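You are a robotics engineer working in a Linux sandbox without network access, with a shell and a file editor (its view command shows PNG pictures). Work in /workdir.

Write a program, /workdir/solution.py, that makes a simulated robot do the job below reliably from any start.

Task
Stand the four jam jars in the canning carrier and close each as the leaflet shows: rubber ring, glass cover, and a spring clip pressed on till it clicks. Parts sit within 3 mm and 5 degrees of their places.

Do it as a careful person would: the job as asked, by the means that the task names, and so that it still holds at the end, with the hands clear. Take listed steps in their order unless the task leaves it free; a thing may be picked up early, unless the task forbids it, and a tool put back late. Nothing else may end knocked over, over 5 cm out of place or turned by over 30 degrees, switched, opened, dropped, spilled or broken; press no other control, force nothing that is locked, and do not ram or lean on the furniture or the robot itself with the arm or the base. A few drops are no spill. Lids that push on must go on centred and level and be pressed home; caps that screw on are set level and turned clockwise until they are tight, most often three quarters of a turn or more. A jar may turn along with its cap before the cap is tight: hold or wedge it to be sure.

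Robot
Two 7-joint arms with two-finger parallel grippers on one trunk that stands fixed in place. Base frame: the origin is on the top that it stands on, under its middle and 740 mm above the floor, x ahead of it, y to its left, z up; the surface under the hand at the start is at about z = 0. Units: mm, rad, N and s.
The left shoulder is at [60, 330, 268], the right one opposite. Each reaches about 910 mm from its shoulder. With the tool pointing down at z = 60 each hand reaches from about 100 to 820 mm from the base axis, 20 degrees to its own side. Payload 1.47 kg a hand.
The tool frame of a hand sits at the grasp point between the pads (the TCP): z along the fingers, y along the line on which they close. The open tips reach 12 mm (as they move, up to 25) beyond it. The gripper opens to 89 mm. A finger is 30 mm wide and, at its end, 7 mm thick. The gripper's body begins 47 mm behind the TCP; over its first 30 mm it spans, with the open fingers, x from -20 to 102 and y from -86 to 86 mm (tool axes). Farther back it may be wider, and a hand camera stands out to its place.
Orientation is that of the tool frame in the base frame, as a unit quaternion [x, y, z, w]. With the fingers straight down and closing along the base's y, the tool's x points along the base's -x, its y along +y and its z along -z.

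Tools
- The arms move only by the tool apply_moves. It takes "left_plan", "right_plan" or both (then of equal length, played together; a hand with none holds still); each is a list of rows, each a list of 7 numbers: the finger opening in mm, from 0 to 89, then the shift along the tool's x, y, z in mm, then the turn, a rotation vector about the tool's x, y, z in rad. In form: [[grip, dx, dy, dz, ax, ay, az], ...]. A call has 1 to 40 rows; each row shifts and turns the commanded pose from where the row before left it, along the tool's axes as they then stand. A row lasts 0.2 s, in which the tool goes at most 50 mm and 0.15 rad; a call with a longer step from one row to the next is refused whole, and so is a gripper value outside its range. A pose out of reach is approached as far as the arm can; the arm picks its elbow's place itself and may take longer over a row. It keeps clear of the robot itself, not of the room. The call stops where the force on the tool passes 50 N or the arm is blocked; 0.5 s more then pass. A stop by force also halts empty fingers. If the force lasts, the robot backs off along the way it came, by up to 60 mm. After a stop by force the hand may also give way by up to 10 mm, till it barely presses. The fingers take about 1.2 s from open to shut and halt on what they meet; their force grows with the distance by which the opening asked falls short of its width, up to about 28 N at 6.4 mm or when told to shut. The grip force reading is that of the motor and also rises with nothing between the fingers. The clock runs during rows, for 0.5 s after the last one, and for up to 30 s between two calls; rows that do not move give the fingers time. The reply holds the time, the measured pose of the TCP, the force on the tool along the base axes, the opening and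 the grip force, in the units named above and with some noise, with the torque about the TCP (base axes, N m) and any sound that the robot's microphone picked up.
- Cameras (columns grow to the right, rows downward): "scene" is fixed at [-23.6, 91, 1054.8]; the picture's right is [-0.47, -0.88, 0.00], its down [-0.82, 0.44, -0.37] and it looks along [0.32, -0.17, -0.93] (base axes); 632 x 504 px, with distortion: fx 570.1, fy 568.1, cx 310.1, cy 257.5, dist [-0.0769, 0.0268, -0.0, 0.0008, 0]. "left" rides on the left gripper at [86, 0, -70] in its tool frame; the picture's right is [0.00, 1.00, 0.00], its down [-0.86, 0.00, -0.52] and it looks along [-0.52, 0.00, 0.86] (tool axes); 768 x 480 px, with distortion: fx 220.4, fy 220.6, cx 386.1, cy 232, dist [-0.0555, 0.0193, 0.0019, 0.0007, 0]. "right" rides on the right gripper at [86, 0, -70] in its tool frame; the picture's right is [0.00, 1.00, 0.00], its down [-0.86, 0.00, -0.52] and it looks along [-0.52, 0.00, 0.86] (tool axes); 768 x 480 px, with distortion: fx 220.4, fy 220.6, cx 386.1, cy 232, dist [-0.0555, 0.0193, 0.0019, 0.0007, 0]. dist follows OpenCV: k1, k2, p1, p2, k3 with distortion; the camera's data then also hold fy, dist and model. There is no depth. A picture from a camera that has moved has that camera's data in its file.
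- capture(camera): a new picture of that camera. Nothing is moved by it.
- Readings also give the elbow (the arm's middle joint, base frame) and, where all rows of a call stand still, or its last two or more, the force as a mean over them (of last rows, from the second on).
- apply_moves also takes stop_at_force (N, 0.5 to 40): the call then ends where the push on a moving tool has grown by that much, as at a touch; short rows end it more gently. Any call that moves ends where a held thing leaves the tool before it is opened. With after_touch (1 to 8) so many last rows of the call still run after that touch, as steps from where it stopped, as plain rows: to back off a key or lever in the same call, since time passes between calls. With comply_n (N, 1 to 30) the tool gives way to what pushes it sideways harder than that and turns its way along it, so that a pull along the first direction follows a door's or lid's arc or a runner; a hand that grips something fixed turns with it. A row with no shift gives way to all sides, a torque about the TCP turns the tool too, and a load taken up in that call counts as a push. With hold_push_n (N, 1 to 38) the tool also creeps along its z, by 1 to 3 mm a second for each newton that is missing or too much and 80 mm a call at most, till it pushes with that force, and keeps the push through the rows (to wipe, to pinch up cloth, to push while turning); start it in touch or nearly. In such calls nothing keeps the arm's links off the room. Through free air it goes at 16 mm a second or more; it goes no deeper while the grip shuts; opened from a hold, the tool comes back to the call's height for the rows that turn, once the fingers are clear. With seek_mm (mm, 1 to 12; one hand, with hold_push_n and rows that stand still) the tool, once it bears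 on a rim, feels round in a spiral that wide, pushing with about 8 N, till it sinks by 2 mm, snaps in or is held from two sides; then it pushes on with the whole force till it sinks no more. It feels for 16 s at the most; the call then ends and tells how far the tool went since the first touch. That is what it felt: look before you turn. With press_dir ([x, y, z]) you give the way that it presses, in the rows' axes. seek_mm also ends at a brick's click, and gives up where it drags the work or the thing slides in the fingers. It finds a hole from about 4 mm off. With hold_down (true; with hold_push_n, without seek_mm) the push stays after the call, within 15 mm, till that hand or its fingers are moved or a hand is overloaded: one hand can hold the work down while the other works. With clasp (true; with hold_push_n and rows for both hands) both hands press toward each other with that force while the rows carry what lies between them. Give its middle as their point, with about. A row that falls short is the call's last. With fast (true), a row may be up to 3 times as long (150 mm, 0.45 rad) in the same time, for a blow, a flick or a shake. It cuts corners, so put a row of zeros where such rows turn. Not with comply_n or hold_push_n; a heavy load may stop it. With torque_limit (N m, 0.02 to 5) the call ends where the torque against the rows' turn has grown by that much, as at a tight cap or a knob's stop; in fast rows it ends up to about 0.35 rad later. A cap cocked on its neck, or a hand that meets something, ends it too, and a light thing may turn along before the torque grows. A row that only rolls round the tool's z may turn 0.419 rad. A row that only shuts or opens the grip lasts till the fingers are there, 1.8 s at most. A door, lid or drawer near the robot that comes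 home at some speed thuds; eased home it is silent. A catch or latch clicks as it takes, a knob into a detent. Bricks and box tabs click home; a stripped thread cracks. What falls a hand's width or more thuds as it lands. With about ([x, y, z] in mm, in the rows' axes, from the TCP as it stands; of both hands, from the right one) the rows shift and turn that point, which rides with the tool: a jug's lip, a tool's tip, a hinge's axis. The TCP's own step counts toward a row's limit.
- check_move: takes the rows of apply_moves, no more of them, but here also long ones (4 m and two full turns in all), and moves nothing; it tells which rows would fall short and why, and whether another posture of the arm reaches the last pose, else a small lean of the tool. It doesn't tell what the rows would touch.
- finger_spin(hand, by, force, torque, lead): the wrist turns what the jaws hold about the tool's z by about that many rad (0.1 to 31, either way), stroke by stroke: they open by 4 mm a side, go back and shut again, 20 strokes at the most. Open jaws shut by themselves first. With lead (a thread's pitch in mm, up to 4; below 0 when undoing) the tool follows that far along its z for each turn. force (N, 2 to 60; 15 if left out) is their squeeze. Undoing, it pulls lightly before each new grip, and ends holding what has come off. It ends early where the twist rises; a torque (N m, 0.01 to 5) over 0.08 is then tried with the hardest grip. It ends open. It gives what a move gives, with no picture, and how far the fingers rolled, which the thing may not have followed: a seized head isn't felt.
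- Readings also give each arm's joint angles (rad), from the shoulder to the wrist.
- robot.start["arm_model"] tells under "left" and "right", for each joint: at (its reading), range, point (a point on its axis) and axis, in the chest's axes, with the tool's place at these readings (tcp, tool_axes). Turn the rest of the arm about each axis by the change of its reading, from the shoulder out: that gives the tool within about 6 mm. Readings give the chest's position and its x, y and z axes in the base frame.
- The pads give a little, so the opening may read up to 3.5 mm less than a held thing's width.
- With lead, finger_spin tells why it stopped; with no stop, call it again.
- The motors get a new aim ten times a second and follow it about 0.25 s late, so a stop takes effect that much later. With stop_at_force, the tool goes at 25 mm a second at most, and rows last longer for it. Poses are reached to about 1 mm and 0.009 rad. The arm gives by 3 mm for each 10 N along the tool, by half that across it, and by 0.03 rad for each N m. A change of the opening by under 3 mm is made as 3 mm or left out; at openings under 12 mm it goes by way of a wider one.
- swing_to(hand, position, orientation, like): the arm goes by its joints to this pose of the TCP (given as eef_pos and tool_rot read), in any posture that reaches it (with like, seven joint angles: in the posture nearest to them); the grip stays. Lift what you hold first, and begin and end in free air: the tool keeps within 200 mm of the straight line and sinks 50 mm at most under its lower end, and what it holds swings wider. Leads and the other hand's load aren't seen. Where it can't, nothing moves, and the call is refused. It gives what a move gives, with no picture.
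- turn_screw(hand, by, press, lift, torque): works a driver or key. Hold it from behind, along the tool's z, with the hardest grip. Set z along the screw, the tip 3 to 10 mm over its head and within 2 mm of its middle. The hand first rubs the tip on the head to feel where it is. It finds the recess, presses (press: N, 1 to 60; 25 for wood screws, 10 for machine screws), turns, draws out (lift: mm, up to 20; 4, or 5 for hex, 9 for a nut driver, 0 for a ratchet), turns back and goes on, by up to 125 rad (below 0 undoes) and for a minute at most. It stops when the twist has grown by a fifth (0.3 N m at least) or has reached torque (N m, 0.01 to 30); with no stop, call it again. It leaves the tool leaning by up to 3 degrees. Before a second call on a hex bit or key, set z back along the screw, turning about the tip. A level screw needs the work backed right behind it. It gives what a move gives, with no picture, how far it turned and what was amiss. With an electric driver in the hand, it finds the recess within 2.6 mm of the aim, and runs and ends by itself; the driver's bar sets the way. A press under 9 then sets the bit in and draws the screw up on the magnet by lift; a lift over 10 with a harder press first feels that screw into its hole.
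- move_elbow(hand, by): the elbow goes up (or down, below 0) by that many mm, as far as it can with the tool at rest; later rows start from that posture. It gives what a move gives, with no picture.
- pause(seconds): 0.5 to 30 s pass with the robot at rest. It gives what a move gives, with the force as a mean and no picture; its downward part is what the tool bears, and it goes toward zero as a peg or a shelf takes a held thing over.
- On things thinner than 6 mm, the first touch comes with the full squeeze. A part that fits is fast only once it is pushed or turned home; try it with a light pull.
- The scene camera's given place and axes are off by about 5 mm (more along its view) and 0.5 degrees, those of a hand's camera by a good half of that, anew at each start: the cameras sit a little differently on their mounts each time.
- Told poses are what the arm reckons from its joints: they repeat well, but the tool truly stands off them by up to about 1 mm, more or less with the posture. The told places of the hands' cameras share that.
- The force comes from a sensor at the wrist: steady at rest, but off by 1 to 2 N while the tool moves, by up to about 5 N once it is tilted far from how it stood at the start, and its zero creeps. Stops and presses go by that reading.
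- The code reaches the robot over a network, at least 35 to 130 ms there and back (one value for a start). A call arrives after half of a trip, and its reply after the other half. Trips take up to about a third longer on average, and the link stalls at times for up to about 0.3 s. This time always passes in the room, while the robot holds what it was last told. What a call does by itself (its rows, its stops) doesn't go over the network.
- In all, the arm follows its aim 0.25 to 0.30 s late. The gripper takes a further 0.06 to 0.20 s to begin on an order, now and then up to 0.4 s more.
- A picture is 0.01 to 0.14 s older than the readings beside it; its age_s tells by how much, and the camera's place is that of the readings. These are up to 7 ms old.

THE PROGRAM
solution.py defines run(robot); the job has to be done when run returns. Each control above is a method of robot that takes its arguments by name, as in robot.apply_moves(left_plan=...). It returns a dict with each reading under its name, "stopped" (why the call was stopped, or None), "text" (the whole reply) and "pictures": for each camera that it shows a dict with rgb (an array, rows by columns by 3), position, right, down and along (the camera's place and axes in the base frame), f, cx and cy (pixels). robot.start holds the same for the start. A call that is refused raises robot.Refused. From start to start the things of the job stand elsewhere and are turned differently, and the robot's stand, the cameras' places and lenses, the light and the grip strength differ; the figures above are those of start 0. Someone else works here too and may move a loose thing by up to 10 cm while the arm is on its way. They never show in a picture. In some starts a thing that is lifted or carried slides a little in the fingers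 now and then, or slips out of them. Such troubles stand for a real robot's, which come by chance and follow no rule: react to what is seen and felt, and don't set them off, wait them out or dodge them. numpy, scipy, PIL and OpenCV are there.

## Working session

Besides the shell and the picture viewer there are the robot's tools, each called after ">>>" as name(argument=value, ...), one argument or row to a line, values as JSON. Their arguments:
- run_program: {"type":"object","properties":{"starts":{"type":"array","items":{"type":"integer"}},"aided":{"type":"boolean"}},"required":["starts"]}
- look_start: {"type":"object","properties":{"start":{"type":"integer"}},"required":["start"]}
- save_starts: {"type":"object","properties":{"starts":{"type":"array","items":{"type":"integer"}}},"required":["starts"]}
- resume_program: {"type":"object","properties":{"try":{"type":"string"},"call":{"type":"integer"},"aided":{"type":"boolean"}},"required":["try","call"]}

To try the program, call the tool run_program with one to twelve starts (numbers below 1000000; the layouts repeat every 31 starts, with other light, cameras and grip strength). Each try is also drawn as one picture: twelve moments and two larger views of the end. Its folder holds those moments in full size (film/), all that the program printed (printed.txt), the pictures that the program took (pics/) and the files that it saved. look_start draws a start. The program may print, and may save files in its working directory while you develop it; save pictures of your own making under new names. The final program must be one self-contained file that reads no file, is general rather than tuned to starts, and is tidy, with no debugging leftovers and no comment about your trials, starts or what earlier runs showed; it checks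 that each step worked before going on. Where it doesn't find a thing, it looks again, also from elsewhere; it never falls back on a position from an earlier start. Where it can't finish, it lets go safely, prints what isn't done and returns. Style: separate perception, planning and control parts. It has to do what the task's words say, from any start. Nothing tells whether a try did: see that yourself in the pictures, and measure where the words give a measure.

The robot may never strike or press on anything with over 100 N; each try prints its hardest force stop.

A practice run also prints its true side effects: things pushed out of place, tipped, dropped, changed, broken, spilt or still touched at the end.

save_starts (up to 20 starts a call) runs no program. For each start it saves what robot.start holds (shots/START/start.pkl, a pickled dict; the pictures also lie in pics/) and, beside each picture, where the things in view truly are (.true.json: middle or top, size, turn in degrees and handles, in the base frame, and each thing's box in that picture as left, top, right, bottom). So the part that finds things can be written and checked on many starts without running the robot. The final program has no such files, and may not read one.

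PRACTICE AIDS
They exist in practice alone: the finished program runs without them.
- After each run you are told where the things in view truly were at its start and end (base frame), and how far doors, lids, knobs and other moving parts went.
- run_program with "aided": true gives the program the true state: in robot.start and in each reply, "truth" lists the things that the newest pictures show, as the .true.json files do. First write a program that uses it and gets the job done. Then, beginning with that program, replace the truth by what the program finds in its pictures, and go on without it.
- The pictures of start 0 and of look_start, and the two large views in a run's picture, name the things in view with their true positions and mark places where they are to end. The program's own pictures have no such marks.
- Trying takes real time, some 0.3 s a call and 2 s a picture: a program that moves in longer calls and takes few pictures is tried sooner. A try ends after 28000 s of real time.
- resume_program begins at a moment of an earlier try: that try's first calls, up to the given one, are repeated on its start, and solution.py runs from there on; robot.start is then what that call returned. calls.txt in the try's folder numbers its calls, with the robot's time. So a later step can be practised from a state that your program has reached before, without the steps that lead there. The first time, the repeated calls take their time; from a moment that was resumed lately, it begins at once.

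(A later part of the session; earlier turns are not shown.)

```bash
cd /workdir && cat src/d1_views.py src/d2_detect.py src/d3_outline.py src/d4_room.py src/d5_things.py
```

```text
# ======================================================================================
# Perception
# ======================================================================================

def told_pose(picture):
    axes = np.transpose([picture["right"], picture["down"], picture["along"]])
    return rigid(picture["position"], Rotation.from_matrix(axes))


def blur(image, sigma):
    return cv2.GaussianBlur(image, (0, 0), sigma)


def lookup(image, pixels):
    """An image's values at pixels given as an array of (column, row)."""
    flat = np.asarray(pixels, np.float32).reshape(-1, 2)
    padded = np.resize(flat, (len(flat) // 1024 + 1, 1024, 2))
    values = cv2.remap(image, padded, None, cv2.INTER_LINEAR, borderMode=cv2.BORDER_REPLICATE)
    return values.reshape(-1, *image.shape[2:])[:len(flat)].reshape(np.shape(pixels)[:-1] + image.shape[2:])


class HandCamera:
    """A hand's camera: its lens, where it is told to sit, and the correction found for that."""
    COARSE = 3

    def __init__(self, picture, tool):
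        self.mount = inv(tool) @ told_pose(picture)
        self.correction = np.eye(4)
        self.bench_colour = None
        self.focus = np.array([picture["f"], picture.get("fy", picture["f"])])
        self.middle = np.array([picture["cx"], picture["cy"]])
        self.distortion = np.array(picture.get("dist", np.zeros(5)), float)
        self.size = np.array(picture["rgb"].shape[1::-1])
        pixels = np.stack(np.meshgrid(*(np.arange(0.0, side, self.COARSE) for side in self.size)), -1)
        self.coarse_rays = self.rays(pixels.reshape(-1, 2)).reshape(*pixels.shape[:2], 3).astype(np.float32)

    def rays(self, pixels):
        flat = cv2.undistortPoints(((pixels - self.middle) / self.focus)[:, None], np.eye(3), self.distortion)[:, 0]
        rays = np.c_[flat, np.ones(len(flat))]
        return rays / np.linalg.norm(rays, axis=1, keepdims=True)

    def pixels(self, points):
        """Where points given in the camera's frame appear."""
        x, y = np.moveaxis(np.clip(points[..., :2] / np.maximum(points[..., 2:], 1), -3, 3), -1, 0)
        k1, k2, p1, p2, k3 = self.distortion
        r2 = x * x + y * y
        scale = 1 + r2 * (k1 + r2 * (k2 + r2 * k3))
        bent = np.stack([x * scale + 2 * p1 * x * y + p2 * (r2 + 2 * x * x),
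                         y * scale + 2 * p2 * x * y + p1 * (r2 + 2 * y * y)], -1)
        return bent * self.focus + self.middle


class View:
    """A picture, with the balls of the robot that stand in its way."""

    def __init__(self, picture, camera, in_the_way):
        self.camera, self.told = camera, told_pose(picture)
        self.log = np.log(picture["rgb"].astype(np.float32) + 6)
        self.brightness = self.log.mean(2)
        self.free_depth = self._depth_of(in_the_way)

    def _depth_of(self, balls):
        centres, radii = carry(inv(self.pose), balls[:, :3]).astype(np.float32), (1.1 * balls[:, 3] + 1).astype(np.float32)
        depth = np.full(self.camera.coarse_rays.shape[:2], 1e4, np.float32)
        for centre, radius in zip(centres, radii):
            if centre @ centre > 45 ** 2:
                along = self.camera.coarse_rays @ centre
                np.minimum(depth, along, out=depth, where=(along > 0) & (centre @ centre - along ** 2 < radius ** 2))
        return depth

    def past(self, balls):
        """The same view with these balls in its way as well."""
        view = copy.copy(self)
        view.free_depth = np.minimum(self.free_depth, self._depth_of(balls))
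        return view

    @property
    def pose(self):
        return self.told @ self.camera.correction

    def project(self, points):
        pose = self.pose
        return self.camera.pixels((points - pose[:3, 3]) @ pose[:3, :3])

    def sees(self, points):
        pixels = self.project(points)
        inside = ((pixels > 3) & (pixels < self.camera.size - 4)).all(-1)
        return inside & (np.linalg.norm(points - self.pose[:3, 3], axis=-1)
                         < lookup(self.free_depth, pixels / self.camera.COARSE))


# ---- the carrier, whose pattern of holes also serves to calibrate the hands' cameras

HOLES = np.vstack([circle(94.5 * (0.16 * ring - 0.04 - 0.02 * (ring == 6)), 5.8, 6 * ring) for ring in range(1, 7)])


def dot_image(view):
    return blur(view.brightness, 3) - blur(view.brightness, 1.3)


def dots(view):
    """The middles of small dark spots."""
    image = dot_image(view)
    rows, columns = np.nonzero(((image == cv2.dilate(image, np.ones((5, 5)))) & (image > 0.04))[1:-1, 1:-1])
    rows, columns = rows + 1, columns + 1
    peak = image[rows, columns]

    def offset(before, after):
        return 0.5 * (before - after) / (before + after - 2 * peak - 1e-9)

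    return np.c_[columns + offset(image[rows, columns - 1], image[rows, columns + 1]),
                 rows + offset(image[rows - 1, columns], image[rows + 1, columns])]


def open_holes(view, carrier):
    """Those holes of the carrier that no pocket's wall hides."""
    holes, eye = carry(carrier, HOLES), carry(inv(carrier), view.pose[None, :3, 3])[0]
    rises = np.linspace(0, POCKET_RIM - 5, 8)[:, None, None] / (eye[2] - HOLES[:, 2:])
    sight = (HOLES + rises * (eye - HOLES))[..., None, :2]
    from_wall = np.abs(np.linalg.norm(sight - POCKETS, axis=-1) - 30)
    return HOLES[(from_wall > 5).all((0, 2)) & view.sees(holes)]


def search_carrier(view, guess, reach, turns):
    """The pose near the guess at which most holes fall on dark spots."""
    side = np.arange(-100.0 - reach, 101 + reach)
    points = np.stack(np.broadcast_arrays(side[None], side[:, None], HOLES[0, 2]), -1) + guess[:3, 3]
    spots = np.zeros(view.brightness.shape, np.float32)
    spots[tuple(np.round(dots(view)).astype(int).T[::-1])] = 1
    evidence = np.minimum(lookup(blur(spots, 1.5), view.project(points)), 0.05)
    best, count = (-1, None), 2 * reach + 1
    for turn in heading(guess) + np.asarray(turns):
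        corners = np.round(carry(spin(turn), HOLES)[:, :2]).astype(int) + 100
        votes = sum(evidence[y:y + count, x:x + count] for x, y in corners)
        y, x = np.unravel_index(votes.argmax(), votes.shape)
        if votes[y, x] > best[0]:
            best = votes[y, x], shift(x - reach, y - reach) @ shift(*guess[:3, 3]) @ spin(turn)
    return best[1]


def match_holes(view, carrier, gate):
    """Holes of the carrier, and the dark spots in the picture that they go with."""
    holes, spots = open_holes(view, carrier), dots(view)
    distances, nearest = cKDTree(spots).query(view.project(carry(carrier, holes)))
    return holes[distances < gate], spots[nearest[distances < gate]]


def calibrate(views, guess):
    """Corrects the place of the camera that took the views; gives the carrier's pose, or None."""
    found = [search_carrier(view, guess, 22, range(60)) for view in views]
    counts = [len(match_holes(view, pose, 2.2)[0]) for view, pose in zip(views, found)]
    start = found[int(np.argmax(counts))]
    usable = [(view, pose @ spin(60 * round((heading(start) - heading(pose)) / 60)))
              for view, pose, count in zip(views, found, counts)
              if count > 18 and abs(wrap(heading(pose) - heading(start), 60)) < 4]
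    if len(usable) < 2:
        return None
    views, matches = [view for view, _ in usable], [match_holes(view, pose, 2.2) for view, pose in usable]

    def apply(values):
        views[0].camera.correction = rigid(values[:3], Rotation.from_rotvec(values[3:6], degrees=True))
        return start @ shift(*values[6:8]) @ spin(values[8])

    def errors(values):
        carrier = apply(values)
        misses = [(view.project(carry(carrier, holes)) - spots).ravel() for view, (holes, spots) in zip(views, matches)]
        return np.concatenate(misses + [values[:6] * [0.1, 0.1, 0.1, 1, 1, 1]])

    def share_found(values):
        carrier = apply(values)
        return np.mean([len(match_holes(view, carrier, 1.2)[0]) / len(open_holes(view, carrier)) for view in views])

    values = np.zeros(9)
    for gate in (1.5, 1.0, 1.0):
        values = least_squares(errors, values, loss="soft_l1", f_scale=0.4).x
        # The holes repeat every 60 degrees, but the pockets that hide some of them do not.
        values = max((values + np.r_[np.zeros(8), turn] for turn in (0, 60, -60)), key=share_found)
        matches = [match_holes(view, apply(values), gate) for view in views]
    return apply(values) if share_found(values) > 0.6 else None


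# ---- finding things: many views are laid over each other on a plane at the thing's height

@dataclass
class Mark:
    """How a kind of thing stands out: its colour at spots on it exceeds that at spots around it."""
    height: float
    colour: tuple  # weights of red, green and blue
    sides: list  # for each side of the thing, the spots on it and those around it
    turns: tuple
    least: float


def round_mark(height, colour, on, around, least):
    def quarter(radii, number):
        return np.vstack([circle(radius, 0, 48)[12 * number:12 * number + 12, :2] for radius in radii])
    return Mark(height, colour, [(quarter(on, side), quarter(around, side)) for side in range(4)], (0,), least)


def lying_clip_mark():
    sides = []
    for corners in ([(-3, 29), (-26, 29)], [(-26, 29), (-26, 11), (-35, 8), (-36, 0)]):
        points, directions = along(corners)
        aside = 11 * directions[:, ::-1] * [1, -1]
        sides += [(points * [1, side], np.vstack([points - aside, points + aside]) * [1, side]) for side in (1, -1)]
    return Mark(7, (-1, 0, 0.3), sides, tuple(range(0, 360, 10)), 0.05)


def standing_clip_mark():
    sides = []
    for low, high in ((-27, -14), (14, 27)):
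        points, _ = along([(0, low), (0, high)])
        sides.append((np.vstack([points + (x, 0) for x in (-3, 0, 3)]), np.vstack([points + (x, 0) for x in (-17, 17)])))
    return Mark(28, (-1, 0, 1), sides, tuple(range(0, 180, 10)), 0.15)


# Kind, the height at which it stands, and its mark.
CARRIER_MARK = round_mark(5, (-1, 0, 1), (70, 80, 90), (108, 115), 0.15)
RING_MARK = round_mark(2, (1, -1, 0), (23, 25), (12, 36), 0.15)
MARKS = [
    (JAR, 0, round_mark(70, (0.15, -1, 0.7), (5, 10, 14), (30, 35), 0.15)),
    (RING, RACK_TOP, RING_MARK),
    (RING, 0, RING_MARK),
    (COVER, 0, round_mark(9, (-1, 1, 0), (12, 18, 22), (33, 37), 0.13)),
    (LYING_CLIP, 0, lying_clip_mark()),
    (CLIP, 0, standing_clip_mark()),
]


class Chart:
    """A grid over a part of the bench."""
    STEP = 2.5

    def __init__(self, views, low, high):
        self.views, self.low = views, np.array(low, float)
        self.grid = np.stack(np.meshgrid(*(np.arange(a, b, self.STEP) for a, b in zip(low, high)), indexing="ij"), -1)

    def layer(self, height):
        """The colours on a plane, as they differ from the bench's; nearer views count for more."""
        points = np.dstack([self.grid, np.full(self.grid.shape[:2], height)]).astype(np.float32)
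        total, weights = np.zeros(points.shape, np.float32), np.zeros(points.shape[:2], np.float32)
        for view in self.views:
            seen = view.sees(points)
            weight = (400 / np.linalg.norm(points[seen] - view.pose[:3, 3], axis=1)) ** 4
            total[seen] += weight[:, None] * (lookup(view.log, view.project(points[seen])) - view.camera.bench_colour)
            weights[seen] += weight
        nearest_seen = ndimage.distance_transform_edt(weights == 0, return_distances=False, return_indices=True)
        return (total / np.maximum(weights, 1e-9)[..., None])[tuple(nearest_seen)]

    def kernel(self, on, around, turn):
        half = int(np.linalg.norm(around, axis=1).max() / self.STEP) + 2
        kernel = np.zeros((2 * half + 1, 2 * half + 1), np.float32)
        for spots, sign in ((on, 1), (around, -1)):
            cells = np.round(spots @ spin(turn)[:2, :2].T / self.STEP).astype(int) + half
            np.add.at(kernel, tuple(cells.T), sign / len(spots))
        return kernel

    def find(self, mark, count, base=0):
        """The poses at which all sides of the mark stand out best, each with its contrast."""
        image = blur(self.layer(base + mark.height) @ np.float32(mark.colour), 0.6)
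        scores = np.array([np.min([cv2.filter2D(image, -1, self.kernel(on, around, turn)) for on, around in mark.sides], 0)
                           for turn in mark.turns])
        best, found = np.pad(scores.max(0)[12:-12, 12:-12], 12), []
        while len(found) < count and best.max() > mark.least:
            cell = np.unravel_index(best.argmax(), best.shape)
            found.append((shift(*self.grid[cell], base) @ spin(mark.turns[scores[(slice(None), *cell)].argmax()]), best[cell]))
            best[np.linalg.norm(self.grid - self.grid[cell], axis=2) < 45] = 0
        return found


def learn_bench_colour(views):
    """Notes the colour that the bench has in each camera that took the views."""
    points = np.array([(x, y, 0) for x in range(150, 500, 10) for y in range(-350, 351, 10)], float)
    for camera in {view.camera for view in views}:
        camera.bench_colour = np.median(np.vstack([lookup(view.log, view.project(points[view.sees(points)]))
                                                   for view in views if view.camera is camera]), 0)


# ---- measuring a part from near by: its outline is moved until it lies on the picture's edges

ORANGE, GREEN, GREY = (1, -1, 0), (-1, 1, 0), (-0.6, 0, 1)
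BRIGHT, DARK, ANY_COLOUR = (0.3, 0.4, 0.3), (-0.3, -0.4, -0.3), (0, 0, 0)


def edge(points, normals, colour, drop=0.0, line=False):
    """Rows of an outline: point, outward normal, colour of the inside, drop and inset.

    Where a wall faces the camera, its edge is seen at its foot, which lies lower by drop.
    A line has the colour on itself instead of on one side.
    """
    normals = np.broadcast_to(normals, np.shape(points))
    return np.c_[points, normals, np.tile([*colour, drop, not line], (len(points), 1))]


def round_edge(radius, z, colour, drop=0.0, sense=1):
    return edge(circle(radius, z), sense * circle(1, 0), colour, drop)


def straight_edges(corners, colour, spacing=1.5, up=(0, 0, 1), **more):
    """Edges along the corners, with the part on their left as seen from above."""
    points, directions = along(corners, spacing)
    return edge(points, np.cross(directions, up), colour, **more)


def ring_outline():
    outer = round_edge(27.3, 3, ORANGE, drop=3)
    tab = straight_edges([(-27.5, 4.75, 3), (-35.5, 4.75, 3), (-35.5, -4.75, 3), (-27.5, -4.75, 3)], ORANGE, drop=3)
    return np.vstack([outer[outer[:, 0] > -26.6], round_edge(21.2, 3, ORANGE, drop=3, sense=-1), tab, tab])


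def lying_clip_outline():
    corners = carry(CLIP_LAID @ shift(7), CLIP_PROFILE)
    return np.vstack([straight_edges(way, GREY, line=True) for way in (corners, corners[::-1])])


def clip_outline():
    shoulder = [(7, 13, 27.3), (7, 29.5, 27.3), (-7, 29.5, 27.3), (-7, 13, 27.3)]
    foot = [(7, 30.5, 0), (-7, 30.5, 0)]
    leg, _ = along([(7, 29.2, 6), (7, 29.2, 26)])
    half = np.vstack([straight_edges(shoulder, ANY_COLOUR), straight_edges(foot, ANY_COLOUR),
                      straight_edges([(7, -8, 36.6), (7, 8, 36.6)], ANY_COLOUR),
                      edge(leg, (0, 1, 0), ANY_COLOUR), edge(leg * [-1, 1, 1], (0, 1, 0), ANY_COLOUR)])
    return np.vstack([half, half * [-1, -1, 1, -1, -1, 1, 1, 1, 1, 1, 1]])


def carrier_outline():
    holes = [edge(hole + circle(2.2, 0, 4), circle(1, 0, 4), DARK) for hole in HOLES]
    rims = [edge(circle(30, POCKET_RIM) + (x, y, 0), sense * circle(1, 0), BRIGHT, line=True)
            for x, y in POCKETS for sense in (1, -1)]
    return np.vstack(holes + rims + [round_edge(98, 5, GREY, drop=5)])


OUTLINES = {
    CARRIER: carrier_outline(),
    JAR: np.vstack([round_edge(18, 74.7, ANY_COLOUR, drop=4.7, sense=-1), round_edge(20.6, 74.3, ANY_COLOUR, drop=5.5),
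                    round_edge(27, 68.2, ANY_COLOUR, drop=2)]),
    RING: ring_outline(),
    COVER: round_edge(27.5, 11.1, GREEN),
    LYING_CLIP: lying_clip_outline(),
    CLIP: clip_outline(),
}


def nudges(steps):
    """Small poses from rows of three shifts and three turns."""
    poses = np.tile(np.eye(4), (len(steps), 1, 1))
    poses[:, :3, :3] = Rotation.from_rotvec(steps[:, 3:], degrees=True).as_matrix()
    poses[:, :3, 3] = steps[:, :3]
    return poses


def lattice(counts):
    return np.stack(np.meshgrid(*(np.arange(-count, count + 1) for count in counts)), -1).reshape(-1, len(counts))


class Gauge:
    """Tells how well an outline near a pose lies on the edges of a view, seen at a given width."""

    def __init__(self, view, outline, pose, width):
        eye = carry(inv(pose), view.pose[None, :3, 3])[0]
        points, normals = outline[:, :3].copy(), outline[:, 3:6]
        points[:, 2] -= outline[:, 9] * (((eye - points) * normals).sum(1) > 0)
        inner, outer = points - width * outline[:, 10:] * normals, points + width * (2 - outline[:, 10:]) * normals
        seen = view.sees(carry(pose, inner)) & view.sees(carry(pose, outer))
        self.view, self.share_seen = view, seen.mean()
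        self.inner, self.outer, self.colours = inner[seen], outer[seen], outline[seen, 6:9].astype(np.float32)
        self.image = blur(view.log, max(0.6, 0.5 * width * view.camera.focus[0] / np.linalg.norm(eye)))

    def contrasts(self, poses):
        inner, outer = (lookup(self.image, self.view.project(carry(poses, spots))) for spots in (self.inner, self.outer))
        step = inner - outer
        contrast = np.where(self.colours.any(1), (step * self.colours).sum(-1), 0.6 * np.linalg.norm(step, axis=-1))
        return contrast / (np.abs(contrast) + 0.3)


def fit(views, outline, guess, leeway):
    """The pose near the guess that suits the views best, and how well it does, from 0 to 1.

    The leeway is given for the three shifts and the three turns, in the axes of the guess.
    """
    leeway = np.array(leeway, float)
    scale = np.repeat([1, np.degrees(1 / np.hypot(*outline[:, :2].T).mean())], 3)
    best, score = np.zeros(6), 0.0
    widths = [width for width in (3, 1.6, 1.0, 0.7) if width < max(1.1, leeway[:2].max() / 2)]
    for width in widths:
        gauges = [Gauge(view, outline, guess @ nudges(best[None])[0], width) for view in views]
        gauges = [gauge for gauge in gauges if gauge.share_seen > 0.15]
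        if not gauges:
            return guess, 0.0
        first = [(np.ceil(leeway / scale / width).astype(int), width)] * (width == widths[0])
        for counts, step in first + [(leeway > 0, width / part) for part in (2, 2, 4, 4, 8, 8)]:
            steps = np.clip(best + lattice(counts.astype(int)) * step * scale, -leeway, leeway)
            scores = np.hstack([gauge.contrasts(guess @ nudges(steps)) for gauge in gauges]).mean(1)
            chosen = (scores - 0.02 * ((steps / np.maximum(leeway, 1e-6)) ** 2).sum(1)).argmax()
            best, score = steps[chosen], scores[chosen]
    return guess @ nudges(best[None])[0], float(score)


# ---- the room: what the arms have to keep away from besides the parts

class Fence:
    """Until the room has been seen, the arms keep to about the width that they take up at rest."""

    def __init__(self, resting_balls):
        y, radius = resting_balls[:, 1], resting_balls[:, 3]
        self.left, self.right = max(492, (y + radius).max() + 40), min(-492, (y - radius).min() - 40)

    def gaps(self, balls):
        return np.minimum(self.left - balls[..., 1], balls[..., 1] - self.right) - balls[..., 3]


class Backdrop:
    """The leaflet that leans at the back of the bench, and the wall behind it."""
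    LEAN, HALF_WIDTH, TOP, WALL = np.radians(28.5), 210, 265, 262

    def __init__(self, foot):
        self.foot = foot  # the middle of the leaflet's lower edge, with x toward the wall

    def gaps(self, balls):
        x, y, z = np.moveaxis(carry(inv(self.foot), balls[..., :3]), -1, 0)
        before = z * np.sin(self.LEAN) - x * np.cos(self.LEAN)
        leaflet = np.max([before, np.abs(y) - self.HALF_WIDTH, z - self.TOP], 0)
        return np.minimum(leaflet, self.WALL - x) - balls[..., 3]


def keypoints(view):
    """The camera's place, and the ray and the description of each striking spot in the view."""
    image = np.clip(128 + 150 * (view.brightness - blur(view.brightness, 12)), 0, 255).astype(np.uint8)
    open_view = cv2.resize((view.free_depth > 5000).astype(np.uint8), image.shape[::-1])
    spots, looks = cv2.SIFT_create(1200, contrastThreshold=0.03).detectAndCompute(image, open_view)
    rays = view.camera.rays(np.array([spot.pt for spot in spots])) @ view.pose[:3, :3].T
    return view.pose[:3, 3], rays, looks / np.linalg.norm(looks, axis=1, keepdims=True)


def stereo_points(views):
    """Points in space at which two views show the same spot."""
    points = []
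    for (eye, rays, looks), (eye_2, rays_2, looks_2) in itertools.combinations(map(keypoints, views), 2):
        unlike = 1 - looks @ looks_2.T
        partner, least = unlike.argmin(1), np.sort(unlike, 1)[:, :2]
        sure = (least[:, 0] < 0.8 * least[:, 1]) & (unlike.argmin(0)[partner] == np.arange(len(partner)))
        rays, rays_2, base = rays[sure], rays_2[partner[sure]], eye_2 - eye
        across = np.cross(rays, rays_2)
        sine = np.linalg.norm(across, axis=1) + 1e-6
        depth = (np.cross(base, rays_2) * across).sum(1) / sine ** 2
        meet = (sine > 0.14) & (depth > 100) & (depth < 1000) & (np.abs(across @ base) < 10 * sine)
        points.append((eye + depth[:, None] * rays)[meet])
    return np.vstack(points)


def find_backdrop(views):
    """Finds the leaflet as the leaning plane that holds the most points; None if there is none."""
    points = stereo_points(views)
    points = points[(points[:, 2] > 25) & (points[:, 2] < Backdrop.TOP)]
    best = np.zeros((0, 3)), 0
    for turn in range(-180, 180):
        local = carry(spin(-turn), points)
        local[:, 0] -= local[:, 2] * np.tan(Backdrop.LEAN)
        crowd = ndimage.gaussian_filter1d(np.histogram(local[:, 0], np.arange(0, 1200))[0].astype(float), 6)
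        on_plane = local[np.abs(local[:, 0] - crowd.argmax()) < 8]
        if len(on_plane) > len(best[0]):
            best = on_plane, turn
    on_plane, turn = best
    if len(on_plane) < 40:
        return None
    foot = spin(turn) @ shift(np.median(on_plane[:, 0]), np.percentile(on_plane[:, 1], [3, 97]).mean())
    upward, half = np.array([np.sin(Backdrop.LEAN), 0, np.cos(Backdrop.LEAN)]), np.array([0, Backdrop.HALF_WIDTH, 0])
    border = straight_edges([half + 200 * upward, half, -half, 200 * upward - half], ANY_COLOUR, 10,
                            np.cross(upward, (0, 1, 0)))
    foot, score = fit(views, border, foot, (24, 60, 0, 0, 0, 4))
    note("leaflet", None, views, border, foot, score)
    return Backdrop(foot)


# ---- putting the two together: things, found and measured

LEAST_FIT = {CARRIER: 0.08, JAR: 0.27, RING: 0.3, COVER: 0.16, LYING_CLIP: 0.11, CLIP: 0.15}


def measure(views, kind, guess, reach=12, turn=20):
    """The pose of a part that stands near the guess, or None."""
    pose, score = fit(views, OUTLINES[kind], guess, (reach, reach, 0, 0, 0, turn * (kind.turns != ANY_TURN)))
    note("measure", kind, views, guess, pose, score)
    return pose if score > LEAST_FIT[kind] else None


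def nearest_views(views, pose, count=3):
    seeing = [view for view in views if view.sees(pose[None, :3, 3] + (0, 0, 10))[0]]
    return sorted(seeing, key=lambda view: np.linalg.norm(view.pose[:3, 3] - pose[:3, 3]))[:count]


def turn_to_tab(views, pose):
    """The pose of a ring, spun so that its tab points to -x."""
    turns = np.arange(0, 360, 3)
    tab = np.array([(x, y, 2) for x in (-30, -32, -34) for y in (-3, 0, 3)], float)
    spots = carry(np.array([pose @ spin(turn) for turn in turns]), tab)
    redness = sum((lookup(view.log, view.project(spots)) @ np.float32(ORANGE)).mean(1) for view in views)
    return pose @ spin(turns[np.argmax(redness)])


def find_parts(chart, name, is_plausible, count):
    """So many loose parts of one name as the chart shows most clearly."""
    found = [(score / mark.least, Thing(kind, pose)) for kind, base, mark in MARKS if kind.name == name and count > 0
             for pose, score in chart.find(mark, 20, base)]
    parts = []
    for _, part in sorted(found, key=lambda item: -item[0]):
        views = nearest_views(chart.views, part.pose)
        if len(parts) < count and views and is_plausible(part) \
                and all(np.linalg.norm(part.middle - kept.middle) > 42 for kept in parts):
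            guess = turn_to_tab(views, part.pose) if part.kind is RING else part.pose
            part.pose, _ = fit(views, OUTLINES[part.kind], guess, (12, 12, 0, 0, 0, 20 * (part.kind.turns != ANY_TURN)))
            parts.append(part)
    return parts


def locate_carrier(view, guess):
    """The pose of the carrier within a finger's width of the guess, however it is turned, or None."""
    holes = search_carrier(view, guess, 22, range(-30, 30))
    pose, score = max((fit([view], OUTLINES[CARRIER], holes @ spin(turn), (2, 2, 0, 0, 0, 2)) for turn in (0, 60, -60)),
                      key=lambda option: option[1])
    return pose if score > LEAST_FIT[CARRIER] else None


def measure_in_hand(view, kind, guess):
    """The pose of a held part, which may have slid or turned between the fingers, or None."""
    outline, turn = OUTLINES[kind], 6 * (kind is RING)
    pose, score = fit([view], outline, guess, (3, 2, 0, 0, 0, turn))
    slid, slid_score = fit([view], outline, guess, (8, 2, 8, turn, 14, turn))
    note("hand", kind, [view], guess, pose, score)
    note("slid", kind, [view], guess, slid, slid_score)
    if slid_score > 1.12 * score:
        pose, score = slid, slid_score
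    return pose if score > LEAST_FIT[kind] else None
```

```bash
cd /workdir && cat src/e_planning.py dev/hooks.py dev/live.py dev/show.py dev/env.py lg
```

```text
# ======================================================================================
# Planning
# ======================================================================================

TRANSIT_MARGIN = 15


class World:
    """What is known to stand on the bench, and how far a ball is from it."""

    def __init__(self):
        self.room = None
        self.carrier = None
        self.rack = []
        self.loose = []
        self.stacks = [[] for _ in POCKETS]
        self.on_bench = []  # spots that are known to lie on the bench
        self.tab_turn = 90

    def missing(self, kind):
        """How many places in the carrier still lack a part of this kind."""
        return sum(len(stack) <= STEPS.index(kind) for stack in self.stacks)

    def seat(self, stack, kind):
        """The place of a part: clips run from handle to handle, and all tabs point to one side of that."""
        pocket = self.carrier.pose @ shift(*POCKETS[[own is stack for own in self.stacks].index(True)])
        spot = (stack[-1].pose if stack else pocket)[:2, 3]
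        return Thing(kind, shift(*spot, kind.seat) @ spin(heading(pocket) + self.tab_turn), stack=stack)

    def open_seats(self, kind):
        seats = [self.seat(stack, kind) for stack in self.stacks if len(stack) == STEPS.index(kind)]
        # A ring whose tab points at the next jar goes on before that jar's own ring is in the fingers' way.
        inward = [seat for seat in seats if apart(seat.pose @ shift(-42), self.carrier.pose) < 60]
        return inward if kind is RING and inward else seats

    def move_carrier(self, pose):
        for part in sum(self.stacks, []):
            part.pose = pose @ inv(self.carrier.pose) @ part.pose
        self.carrier.pose = pose

    def things(self):
        return [self.carrier] * (self.carrier is not None) + self.rack + self.loose + sum(self.stacks, [])

    def posts(self, without=()):
        posts = [np.zeros((0, 4))]
        for thing in self.things():
            if thing not in without:
                own = np.array(thing.kind.posts, float)
                placed = carry(thing.pose, own[:, [0, 1, 3]])
                posts.append(np.c_[placed[:, :2], own[:, 2], placed[:, 2]])
        return np.vstack(posts)

    def gaps(self, balls, without=()):
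        """For each set of balls, its least distance from the things and the room."""
        gaps = np.full(balls.shape[:2], np.inf) if self.room is None else self.room.gaps(balls) - 5
        low = balls[..., 2] - balls[..., 3] < 150
        posts, near = self.posts(without), balls[low]
        if len(posts) and len(near):
            beside = np.hypot(near[:, :1] - posts[:, 0], near[:, 1:2] - posts[:, 1]) - posts[:, 2]
            above = near[:, 2:3] - posts[:, 3]
            distance = np.where((beside > 0) & (above > 0), np.hypot(beside, above), np.maximum(beside, above))
            gaps[low] = np.minimum(gaps[low], distance.min(1) - near[:, 3])
        return gaps.min(1)


def loaded_hand(opening, kind=None, hold=None):
    """The balls of a hand together with those of the part that it holds."""
    if kind is None:
        return hand_balls(opening)
    return np.vstack([hand_balls(opening), placed_balls(inv(hold), kind.bulk)])


@dataclass
class Visit:
    """The hand stops over a thing or a place and goes straight down to it."""
    target: Thing
    pose: np.ndarray  # the part's pose, turned as the hand needs it
    hover: np.ndarray
    posture: np.ndarray
    cost: float


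@dataclass
class Move:
    hand: str
    grip: Grip
    pick: Visit
    place: Visit
    cost: float


def cheapest(options):
    return min((option for option in options if option is not None), key=lambda option: option.cost, default=None)


class Planner:
    """Chooses hands, grips and ways. One arm works at a time while the other is parked."""

    def __init__(self, start, world):
        self.world = world
        self.chains = {hand: Chain(start, hand) for hand in HANDS}
        self.barred = []
        self.working = None
        self.parking, self.resting = {}, {}
        for hand, chain in self.chains.items():
            pose = shift(chain.shoulder[0] + 290, chain.shoulder[1], 520) @ DOWNWARD
            self.parking[hand] = pose, chain.solve(pose[None])[0][0]
            self.rest(hand, np.array(start[f"{hand}_joint angles"]))
            world.on_bench.append(chain.shoulder[:2])
        world.room = Fence(np.vstack(list(self.resting.values())))

    def rest(self, hand, posture):
        """Notes how an arm stands while the other one works."""
        chain = self.chains[hand]
        tool, points, axes = chain.forward(posture[None])
        self.resting[hand] = np.vstack([chain.link_balls(points, axes)[0], chain.column_balls(),
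                                        placed_balls(tool[0], hand_balls(80))])

    def robot_balls(self, hand, posture, tool, opening):
        """The balls of the whole robot while this hand works."""
        chain = self.chains[hand]
        return np.vstack([chain.link_balls(*chain.forward(posture[None])[1:])[0], chain.column_balls(),
                          placed_balls(tool, hand_balls(opening)), self.resting[other(hand)], POLE])

    def gaps(self, hand, postures, balls, without=(), on_bench=False):
        """For each posture, the least distance of arm and hand from anything else."""
        chain = self.chains[hand]
        tool, points, axes = chain.forward(postures)
        own, links = placed_balls(tool, balls), chain.link_balls(points, axes)
        body = np.concatenate([own, links], 1)
        over_bench = own[..., 2] - own[..., 3] + np.where(on_bench & (balls[:, 3] < 10), TRANSIT_MARGIN, 0)
        return np.min([self.world.gaps(body, without), over_bench.min(1),
                       ball_gaps(body, np.vstack([POLE, self.resting[other(hand)]])) - 5,
                       ball_gaps(own, chain.column_balls()), ball_gaps(own, links[:, :4])], 0)

    def bar(self, hand, pose):
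        """Rules out a pose that the arm has turned down."""
        self.barred.append((hand, pose))

    def effort(self, hand, poses, postures, gaps):
        effort = (np.abs(postures) @ [0, 0, 1.5, 0, 0.5, 0, 0.3] + 4 * np.maximum(0, 1 - postures[:, 3])
                  + 3 * np.maximum(0, np.abs(postures[:, 6]) - 2.6) + np.maximum(0, 25 - gaps) / 8)
        for barred_hand, pose in self.barred:
            same = (np.abs(poses - pose)[:, :3] < [0.1, 0.1, 0.1, 15]).all((1, 2))
            effort[same & (barred_hand == hand)] = np.inf
        return effort

    def viewpoint(self, hand, poses, opening):
        """One of the poses that the hand can go to, the earlier the better, and its posture; or None."""
        postures, good = self.chains[hand].solve(poses)
        gaps = self.gaps(hand, postures, hand_balls(opening))
        effort = np.where(good & (gaps > TRANSIT_MARGIN), self.effort(hand, poses, postures, gaps), np.inf)
        best = (effort + np.arange(len(poses))).argmin()
        return (poses[best], postures[best]) if np.isfinite(effort[best]) else None

    def vantages(self, hand, spot, height, turn):
        """Poses for a look at a spot from near by; the turn counts from the way that the arm points."""
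        shoulder = self.chains[hand].shoulder[:2]
        distance, bearing = np.linalg.norm(spot - shoulder), np.degrees(np.arctan2(*(spot - shoulder)[::-1]))
        return np.array([shift(*shoulder, height) @ spin(bearing) @ shift(out) @ spin(turn + more) @ shift(-45) @ DOWNWARD
                         for more in (0, -0.3 * turn) for out in
                         np.clip(distance, 330, 640) - np.sign(distance - 400) * np.array([0, 50, 100, 150])])

    def is_free(self, part):
        """Whether a loose part could really stand where one seems to be."""
        ball = np.array([[[*part.middle, part.pose[2, 3] + 8, 1]]])
        body = np.vstack([POLE] + [chain.column_balls() for chain in self.chains.values()])
        reach = min(np.linalg.norm(part.middle - chain.shoulder[:2]) for chain in self.chains.values())
        return reach < 860 and self.world.gaps(ball)[0] > 3 and ball_gaps(ball, body)[0] > 20

    def visits(self, hand, targets, grip, hold):
        """For each target, the best way for this hand to get there with this grip, or None."""
        visits = [None] * len(targets)
        for index, target in enumerate(targets):
            kind, chain = target.kind, self.chains[hand]
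            poses = np.array([target.pose @ spin(turn) for turn in kind.turns])
            contacts = poses @ hold
            hovers = shift(z=kind.hover) @ contacts
            wrists = contacts[:, :3, 3] - WRIST_BEHIND * contacts[:, :3, 2]
            if np.linalg.norm(wrists - chain.shoulder, axis=1).min() > 730 or target.pose[2, 3] + grip.floor < -0.5:
                continue
            low, good = chain.solve(contacts)
            if not good.any():
                continue
            poses, hovers, low = poses[good], hovers[good], low[good]
            high, good = chain.solve(hovers, low)
            without = [target] + [part for stack in self.world.stacks for part in stack
                                  if apart(part.pose, target.pose) < 20]
            fingers = np.vstack([hand_balls(grip.opening), hand_balls(grip.width)])
            low_gaps = np.minimum(self.gaps(hand, low, fingers, without, on_bench=True),
                                  self.gaps(hand, (low + high) / 2, fingers, without, on_bench=True))
            high_gaps = self.gaps(hand, high, loaded_hand(grip.opening, kind, hold), without)
            good &= (low_gaps > -1) & (high_gaps > 3) & (np.abs(high - low).max(1) < 1.2)
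            effort = np.where(good, self.effort(hand, hovers, high, low_gaps) + np.maximum(0, 4 - low_gaps), np.inf)
            best = effort.argmin()
            if np.isfinite(effort[best]):
                visits[index] = Visit(target, poses[best], hovers[best], high[best], effort[best] + target.cost)
        return visits

    def moves(self, things, places, raising=False):
        """For each thing, the best move that takes it to one of the places, or None."""
        best = [None] * len(things)
        if not things or not places:
            return best
        for grip in RAISING_GRIPS if raising else GRIPS[things[0].kind]:
            hold = inv(CLIP_LAID) @ grip.hold if raising else grip.hold
            for hand in HANDS:
                wanted = [index for index, move in enumerate(best) if move is None or move.cost > grip.cost + 2]
                picks = self.visits(hand, [things[index] for index in wanted], grip, grip.hold)
                if not any(picks):
                    continue
                place = cheapest(self.visits(hand, places, grip, hold))
                for index, pick in zip(wanted, picks):
                    if pick and place:
                        cost = grip.cost + pick.cost + place.cost + (hand != self.working)
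                        best[index] = cheapest([best[index], Move(hand, grip, pick, place, cost)])
        return best

    def free_spots(self, count=12):
        """Bare places on the bench, spread over the part that the arms reach best."""
        spots = np.array([(x, y) for x in range(160, 680, 15) for y in range(-660, 661, 15)], float)
        balls = np.c_[spots, np.zeros((len(spots), 2))][:, None]
        sides = ConvexHull(self.world.on_bench).equations
        room = np.minimum(self.world.gaps(balls), 70 - (spots @ sides[:, :2].T + sides[:, 2]).max(1))
        reach = [np.abs(np.hypot(*(spots - chain.shoulder[:2]).T) - 450) for chain in self.chains.values()]
        merit = np.where(room > 55, np.minimum(room, 100) - 0.25 * np.min(reach, 0) - 0.05 * np.max(reach, 0), -np.inf)
        chosen = []
        while len(chosen) < count and np.isfinite(merit.max()):
            chosen.append(spots[merit.argmax()])
            merit[np.hypot(*(spots - chosen[-1]).T) < 90] = -np.inf
        return chosen

    def stopovers(self, kind, places, raising=False):
        """Places on the bench from which a part could be taken on to one of the given places."""
        turns = (0,) if kind.turns == ANY_TURN else range(0, 360 // len(kind.turns), 30)
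        stops = [Thing(kind, shift(*spot) @ spin(turn)) for spot in self.free_spots() for turn in turns]
        onward = self.moves(stops, places, raising)
        return [replace(stop, cost=move.cost) for stop, move in zip(stops, onward) if move]

    def next_move(self, things, places):
        """The next move that brings one of the things to one of the places, or nearer to it."""
        kind = places[0].kind
        ready = [thing for thing in things if thing.kind is kind]
        lying = [thing for thing in things if thing.kind is not kind]
        move = cheapest(self.moves(ready, places))
        if move:
            return move
        stops = self.stopovers(kind, places)
        move = cheapest(self.moves(ready, stops)) or cheapest(self.moves(lying, stops, raising=True))
        if move or not lying:
            return move
        return cheapest(self.moves(lying, self.stopovers(LYING_CLIP, stops, raising=True)))

    def choose_tab_turn(self):
        """Either side of the carrier will do for the tabs; takes the one that the hands reach best."""
        def effort(turn):
            self.world.tab_turn = turn
            seats = [self.world.seat(stack, RING) for stack in self.world.stacks]
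            moves = [cheapest(self.moves(rings, [seat])) for seat in seats]
            visits = [cheapest(self.visits(hand, [seat], grip, grip.hold)[0] for hand in HANDS for grip in GRIPS[RING])
                      for seat in seats]
            return sum(move.cost if move else 25 + visit.cost if visit else 200 for move, visit in zip(moves, visits))

        rings = [thing for thing in self.world.loose if thing.kind is RING]
        self.world.tab_turn = min((90, 270), key=effort)

    def route(self, hand, start, goal, balls, upright=None):
        """Postures from the start to the goal between which the arm can swing freely, or None.

        upright is a direction in the tool's frame that has to stay near the vertical.
        """
        chain = self.chains[hand]
        nodes = np.array([start, goal])
        ends = chain.forward(nodes)[0]
        end_gaps = self.gaps(hand, nodes, balls)
        for posture, pose in zip((start, goal), ends):
            outward = pose[:2, 3] - chain.shoulder[:2]
            inward = outward * (380 / np.linalg.norm(outward) - 1)
            vias = np.array([shift(*(share * inward), rise) @ pose for share in (0, 0.5, 1)
                             for rise in (0, 35, 80, 150, 250) if share or rise])
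            postures, good = chain.solve(vias, np.tile(posture, (len(vias), 1)))
            nodes = np.vstack([nodes, postures[good & (self.gaps(hand, postures, balls) > TRANSIT_MARGIN)]])

        def is_free(a, b):
            postures = np.linspace(a, b, int(np.max(np.abs(b - a) / [.04, .04, .05, .05, .06, .06, .15])) + 3)
            tool = chain.forward(postures)[0]
            from_ends = np.linalg.norm(tool[:, None, :3, 3] - ends[:, :3, 3], axis=2)
            needed = np.minimum(TRANSIT_MARGIN, (end_gaps - 1 + 0.15 * from_ends).min(1))
            level = upright is None or (tool[:, 2, :3] @ upright > 0.93).all()
            return level and (self.gaps(hand, postures, balls) >= needed).all()

        queue, done = [(0.0, [0])], set()
        while queue:
            length, path = heapq.heappop(queue)
            if path[-1] in done or (len(path) > 1 and not is_free(nodes[path[-2]], nodes[path[-1]])):
                continue
            if path[-1] == 1:
                return nodes[path]
            done.add(path[-1])
            for node in set(range(len(nodes))) - done:
                hop = 0.3 + np.linalg.norm((nodes[node] - nodes[path[-1]]) * [1, 1, 1, 1, 0.5, 0.5, 0.3])
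                heapq.heappush(queue, (length + hop, path + [node]))
        return None

# ---- development hooks ----
import os, pickle, time, sys, json, builtins, traceback
_log=open('log.txt','w'); _t0=time.time(); _REC=[]; TRUTH={}
def log(*a):
    _log.write(' '.join(str(np.round(x,2).tolist()) if isinstance(x,(np.ndarray,float,np.floating)) else str(x) for x in a)+'\n'); _log.flush()
class Spy:
    "records the calls and keeps the truth"
    def __init__(s,r): s.r=r; s.start=r.start; s.Refused=r.Refused; s.n=0; s.state=r.start; s.tag=''; s.truth=r.start.get('truth')
    def __getattr__(s,name):
        f=getattr(s.r,name)
        def g(**k):
            s.n+=1
            try: L=f(**k)
            except s.Refused as e: log(s.n,name,'REFUSED',e,k); raise
            if name=='capture':
                s.truth=L.get('truth'); _REC.append(dict(n=s.n,cam=k['camera'],tag=s.tag,truth=s.truth,state={a:b for a,b in s.state.items() if a not in('pictures','arm_model','truth','text')}))
                pickle.dump(_REC,open('rec.pkl','wb')); log(s.n,'capture',k['camera'],s.tag)
            elif 't' in L:
                s.state=L; h=k.get('hand') or ('left' if 'left_plan' in k else 'right')
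                x=''
                if name=='swing_to': x=f"dq {np.abs(np.array(L[h+'_joint angles'])-k['like']).max():.2f} q {L[h+'_joint angles']}"
                log(s.n,name[:5],h[0],L[h+'_eef_pos'],'F',L[h+'_contact_force'],'w',L[h+'_grip_width'],L[h+'_gripper_force'],'t',L['t'],round(time.time()-_t0),x,('STOP '+L['stopped'][:120]) if L['stopped'] else '',L.get('heard',''))
            return L
        return g
def from_truth(t):
    x,y,z=t['centre']; n=t['name']; a=t['yaw']; z0=t['foot_top_z'][0]
    if 'carrier' in n: return Thing(CARRIER,shift(x,y)@spin(a))
    if 'jar' in n: return Thing(JAR,shift(x,y,z0))
    if 'cover' in n: return Thing(COVER,shift(x,y,z0))
    if 'sealing' in n: return Thing(RING,shift(x,y,z0)@spin(a+90)@shift(4))
    if 'clip' in n: return Thing(LYING_CLIP,shift(x,y,0)@spin(a+90)@shift(18.5))
class HullRoom:
    def __init__(s,things,m=200):
        pts=np.array([t.pose[:2,3] for t in things]+[(60,330),(60,-330),(-200,330),(-200,-330)],np.float32)
        from scipy.spatial import ConvexHull
        s.m=m; s.eq=ConvexHull(pts).equations; s.rings=np.array([t.pose[:2,3] for t in things if t.kind is RING])
    def gaps(s,b): return s.m-(b[...,:2]@s.eq[:,:2].T+s.eq[:,2]).max(-1)-b[...,3]
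    def bare_around(s,p): return np.minimum(40-(p@s.eq[:,:2].T+s.eq[:,2]).max(-1), np.abs(p[:,None]-s.rings).max(-1).min(1)-42)
def start_number(): return int(os.getcwd().split('start')[-1])
def shots_truth(i):
    out={}
    for c in ('scene','left','right'):
        for t in json.load(open(f'/workdir/shots/{i%31}/pics/000_{c}.true.json'))['things']: out[(t['name'],tuple(t['centre']))]=t
    return list(out.values())
def note(*a): pass
_run=run; SPY=None; _NOTES=[]
def _near(kind,pose):
    T=[(t,from_truth(t)) for t in SPY.truth or []]; T=[(t,q) for t,q in T if q and q.kind.name==kind.name]
    if not T: return None
    return min(T,key=lambda a:np.linalg.norm(np.array(a[0]['centre'])-pose[:3,3]))
def _centre(kind,pose): return carry(pose,[{JAR:(0,0,37.5),RING:(-4,0,1.5),COVER:(0,0,6),LYING_CLIP:(-18.5,0,7),CLIP:(0,0,18.5),CARRIER:(0,0,32.5)}[kind]])[0]
def note(what,*a):
    if what in('measure','hand','slid'):
        kind,views,guess,pose,score=a; d=inv(guess)@pose; n=_near(kind,pose)
        e='' if n is None else 'err %s'%np.round(_centre(kind,pose)-n[0]['centre'],1)+(' yaw %.0f'%wrap(heading(pose)-heading(n[1].pose),180) if kind.turns!=ANY_TURN else '')
        log('   ',what,kind.name,'s',score,'d',d[:3,3].round(1),Rotation.from_matrix(d[:3,:3]).as_rotvec(degrees=True).round(1),e)
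        _NOTES.append(dict(what=what,kind=[k for k in ('JAR','RING','COVER','CLIP','LYING_CLIP','CARRIER') if globals()[k] is kind][0],rec=len(_REC)-1,guess=guess,pose=pose,score=score,nv=len(views),corr=views[-1].camera.correction)); pickle.dump(_NOTES,open('notes.pkl','wb'))
    elif what=='leaflet': log('leaflet',a[3][:2,3],heading(a[3]),a[4])
    elif what=='stock':
        log('STOCK',[(t.kind.name+'S'*(t.kind is CLIP),*t.middle.round().astype(int).tolist(),int(t.pose[2,3]),round(heading(t.pose))) for t in a[0].world.loose],'carrier',a[0].world.carrier.pose[:2,3],heading(a[0].world.carrier.pose))
        pickle.dump({h:x.camera.correction for h,x in a[0].arms.items()},open('cal.pkl','wb')); SPY.tag='work'
    elif what=='move':
        m=a[1]
        if m: log('MOVE',m.hand,m.pick.target.kind.name,m.pick.pose[:3,3].round(),'->','seat' if m.place.target.stack is not None else 'spot',m.place.pose[:3,3].round(),'tilt',round(180-lean(m.grip.hold)),'w',m.grip.width,'cost',m.cost)
    elif what=='trouble': log('TROUBLE',a[1])
    elif what=='placed': log('PLACED',a[0].name,(inv(a[1])@a[2])[:2,3],wrap(heading(a[2])-heading(a[1])))
def run(robot):
    global SPY
    SPY=Spy(robot); SPY.tag='survey'; pickle.dump({k:v for k,v in robot.start.items() if k!='pictures'},open('start.pkl','wb'))
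    try: _run(SPY)
    except Exception: log(traceback.format_exc()); print(traceback.format_exc()[-600:])
    log('END cpu',time.process_time())
"show.py run n1 n2 ... : pictures of capture calls with the fitted outlines (n or a-b; -r raw)"
exec(open('/workdir/dev/env.py').read())
ims=[]; raw='-r' in sys.argv; args=[a for a in sys.argv[1:] if a[0]!='-']; half=int(os.environ.get('HALF',70)); f=float(os.environ.get('F',2))
for a in args:
    if 'start' in a: r=Run(a); N=pickle.load(open(f'/workdir/runs/{a}/notes.pkl','rb')); continue
    lo,hi=map(int,(a.split('-')*2)[:2])
    for i,rec in enumerate(r.R):
        if lo<=rec['n']<=hi:
            v=r.view(rec); ns=[n for n in N if n['rec']==i and n['what']!='slid']
            cs=[v.project(carry(n['pose'],OUTLINES[globals()[n['kind']]][:,:3])).mean(0) for n in ns if n['kind']!='CARRIER' or len(ns)==1]
            c=(np.mean(cs,0) if cs else np.array([386.,240])).round()
            im=zoom(cv2.getRectSubPix(v.bgr,(2*half+1,2*half+1),tuple(map(float,c))),f); im=(255*(im/255.)**0.75).astype(np.uint8)
            for n in ns*(not raw):
                g=Gauge(v,OUTLINES[globals()[n['kind']]],n['pose'],1e-4); P=v.project(carry(n['pose'],g.inner[::2]))
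                for p in ((P-c+half+0.5)*f-0.5): cv2.circle(im,(int(p[0]*16),int(p[1]*16)),12,(0,255,255) if n['what']=='hand' else (0,255,0),-1,cv2.LINE_AA,4)
            cv2.putText(im,'%s:%d'%(r.name.split('start')[1],rec['n']),(3,12),0,0.45,(255,255,255)); ims.append(im)
grid(ims,min(len(ims),int(1450/ims[0].shape[1])),'a.png')
import os,glob,time,sys
os.chdir('/tmp'); sys.path[:0]=['/workdir/dev','/workdir']
from vw import grid,zoom
from data import *
exec(''.join(open(f).read() for f in sorted(glob.glob('/workdir/src/[a-z]*_*.py'))))
exec(open('/workdir/dev/hooks.py').read())
DEBUG=False
np.set_printoptions(precision=2,suppress=True,linewidth=170)
class Run:
    def __init__(s,run):
        s.name=run; s.R=recs(run); s.start=start(run); s.w=World(); s.p=Planner(s.start,s.w)
        for h in HANDS: s.p.rest(h,s.p.parking[h][1])
        s.cam={h:HandCamera(pic(f'/workdir/runs/{run}/pics/000_{h}.png'),s.tool(s.start,h)) for h in HANDS}
        f=f'/workdir/runs/{run}/cal.pkl'
        if os.path.exists(f):
            for h,c in pickle.load(open(f,'rb')).items(): s.cam[h].correction=c
    def tool(s,st,h): return rigid(st[h+'_eef_pos'],Rotation.from_quat(st[h+'_tool_rot']))
    def view(s,r):
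        h=r['cam']; st=r['state']; p=pic(r); v=View(p,s.cam[h],s.p.robot_balls(h,np.array(st[h+'_joint angles']),s.tool(st,h),st[h+'_grip_width'])); v.rec=r; v.bgr=p['rgb'][...,::-1].copy(); v.tool=s.tool(st,h); return v
    def views(s,tag,h=None): return [s.view(r) for r in s.R if r['tag'].startswith(tag) and h in (None,r['cam'])]
    def truth(s,tag='survey'):
        d={}
        for r in s.R:
            if r['tag'].startswith(tag):
                for t in r['truth'] or []: d[(t['name'],tuple(t['centre']))]=t
        return [t for t in map(from_truth,d.values()) if t]
def runs(pat): return [os.path.basename(r) for r in sorted(glob.glob('/workdir/runs/'+pat))]
def overlay(v,outline,pose,f=3,half=60,col=(0,255,0)):
    g=Gauge(v,outline,pose,0.0001); P=v.project(carry(pose,g.inner)); c=v.project(carry(pose,outline[:,:3])).mean(0).round()
    im=zoom(cv2.getRectSubPix(v.bgr,(2*half+1,2*half+1),tuple(map(float,c))),f)
    for p in ((P-c+half+0.5)*f-0.5): cv2.circle(im,(int(p[0]*16),int(p[1]*16)),10,col,-1,cv2.LINE_AA,4)
    return im
def old(r,n):
    a,b=n.split('/'); L=pickle.load(open(f'/workdir/runs/{a}_start0/{b}.pkl','rb')); h=list(L['pictures'])[0]; p=L['pictures'][h]
    tool=told_pose(p)@inv(r.cam[h].mount); v=View(p,r.cam[h],placed_balls(tool,hand_balls(L.get(h+'_grip_width',60)))); v.bgr=p['rgb'][...,::-1].copy(); v.tool=tool; v.truth=L.get('truth'); return v
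#!/bin/bash
# lg run from to : compact log
sed -n "$2,$3p" /workdir/runs/$1/log.txt | sed -E 's/ q \[.*\]//; s/ t [0-9.]+ [0-9]+//; s/, /,/g; s/  +/ /g; s/apply/a/; s/capture (left|right) work/cap/' | cut -c1-${4:-130}
```

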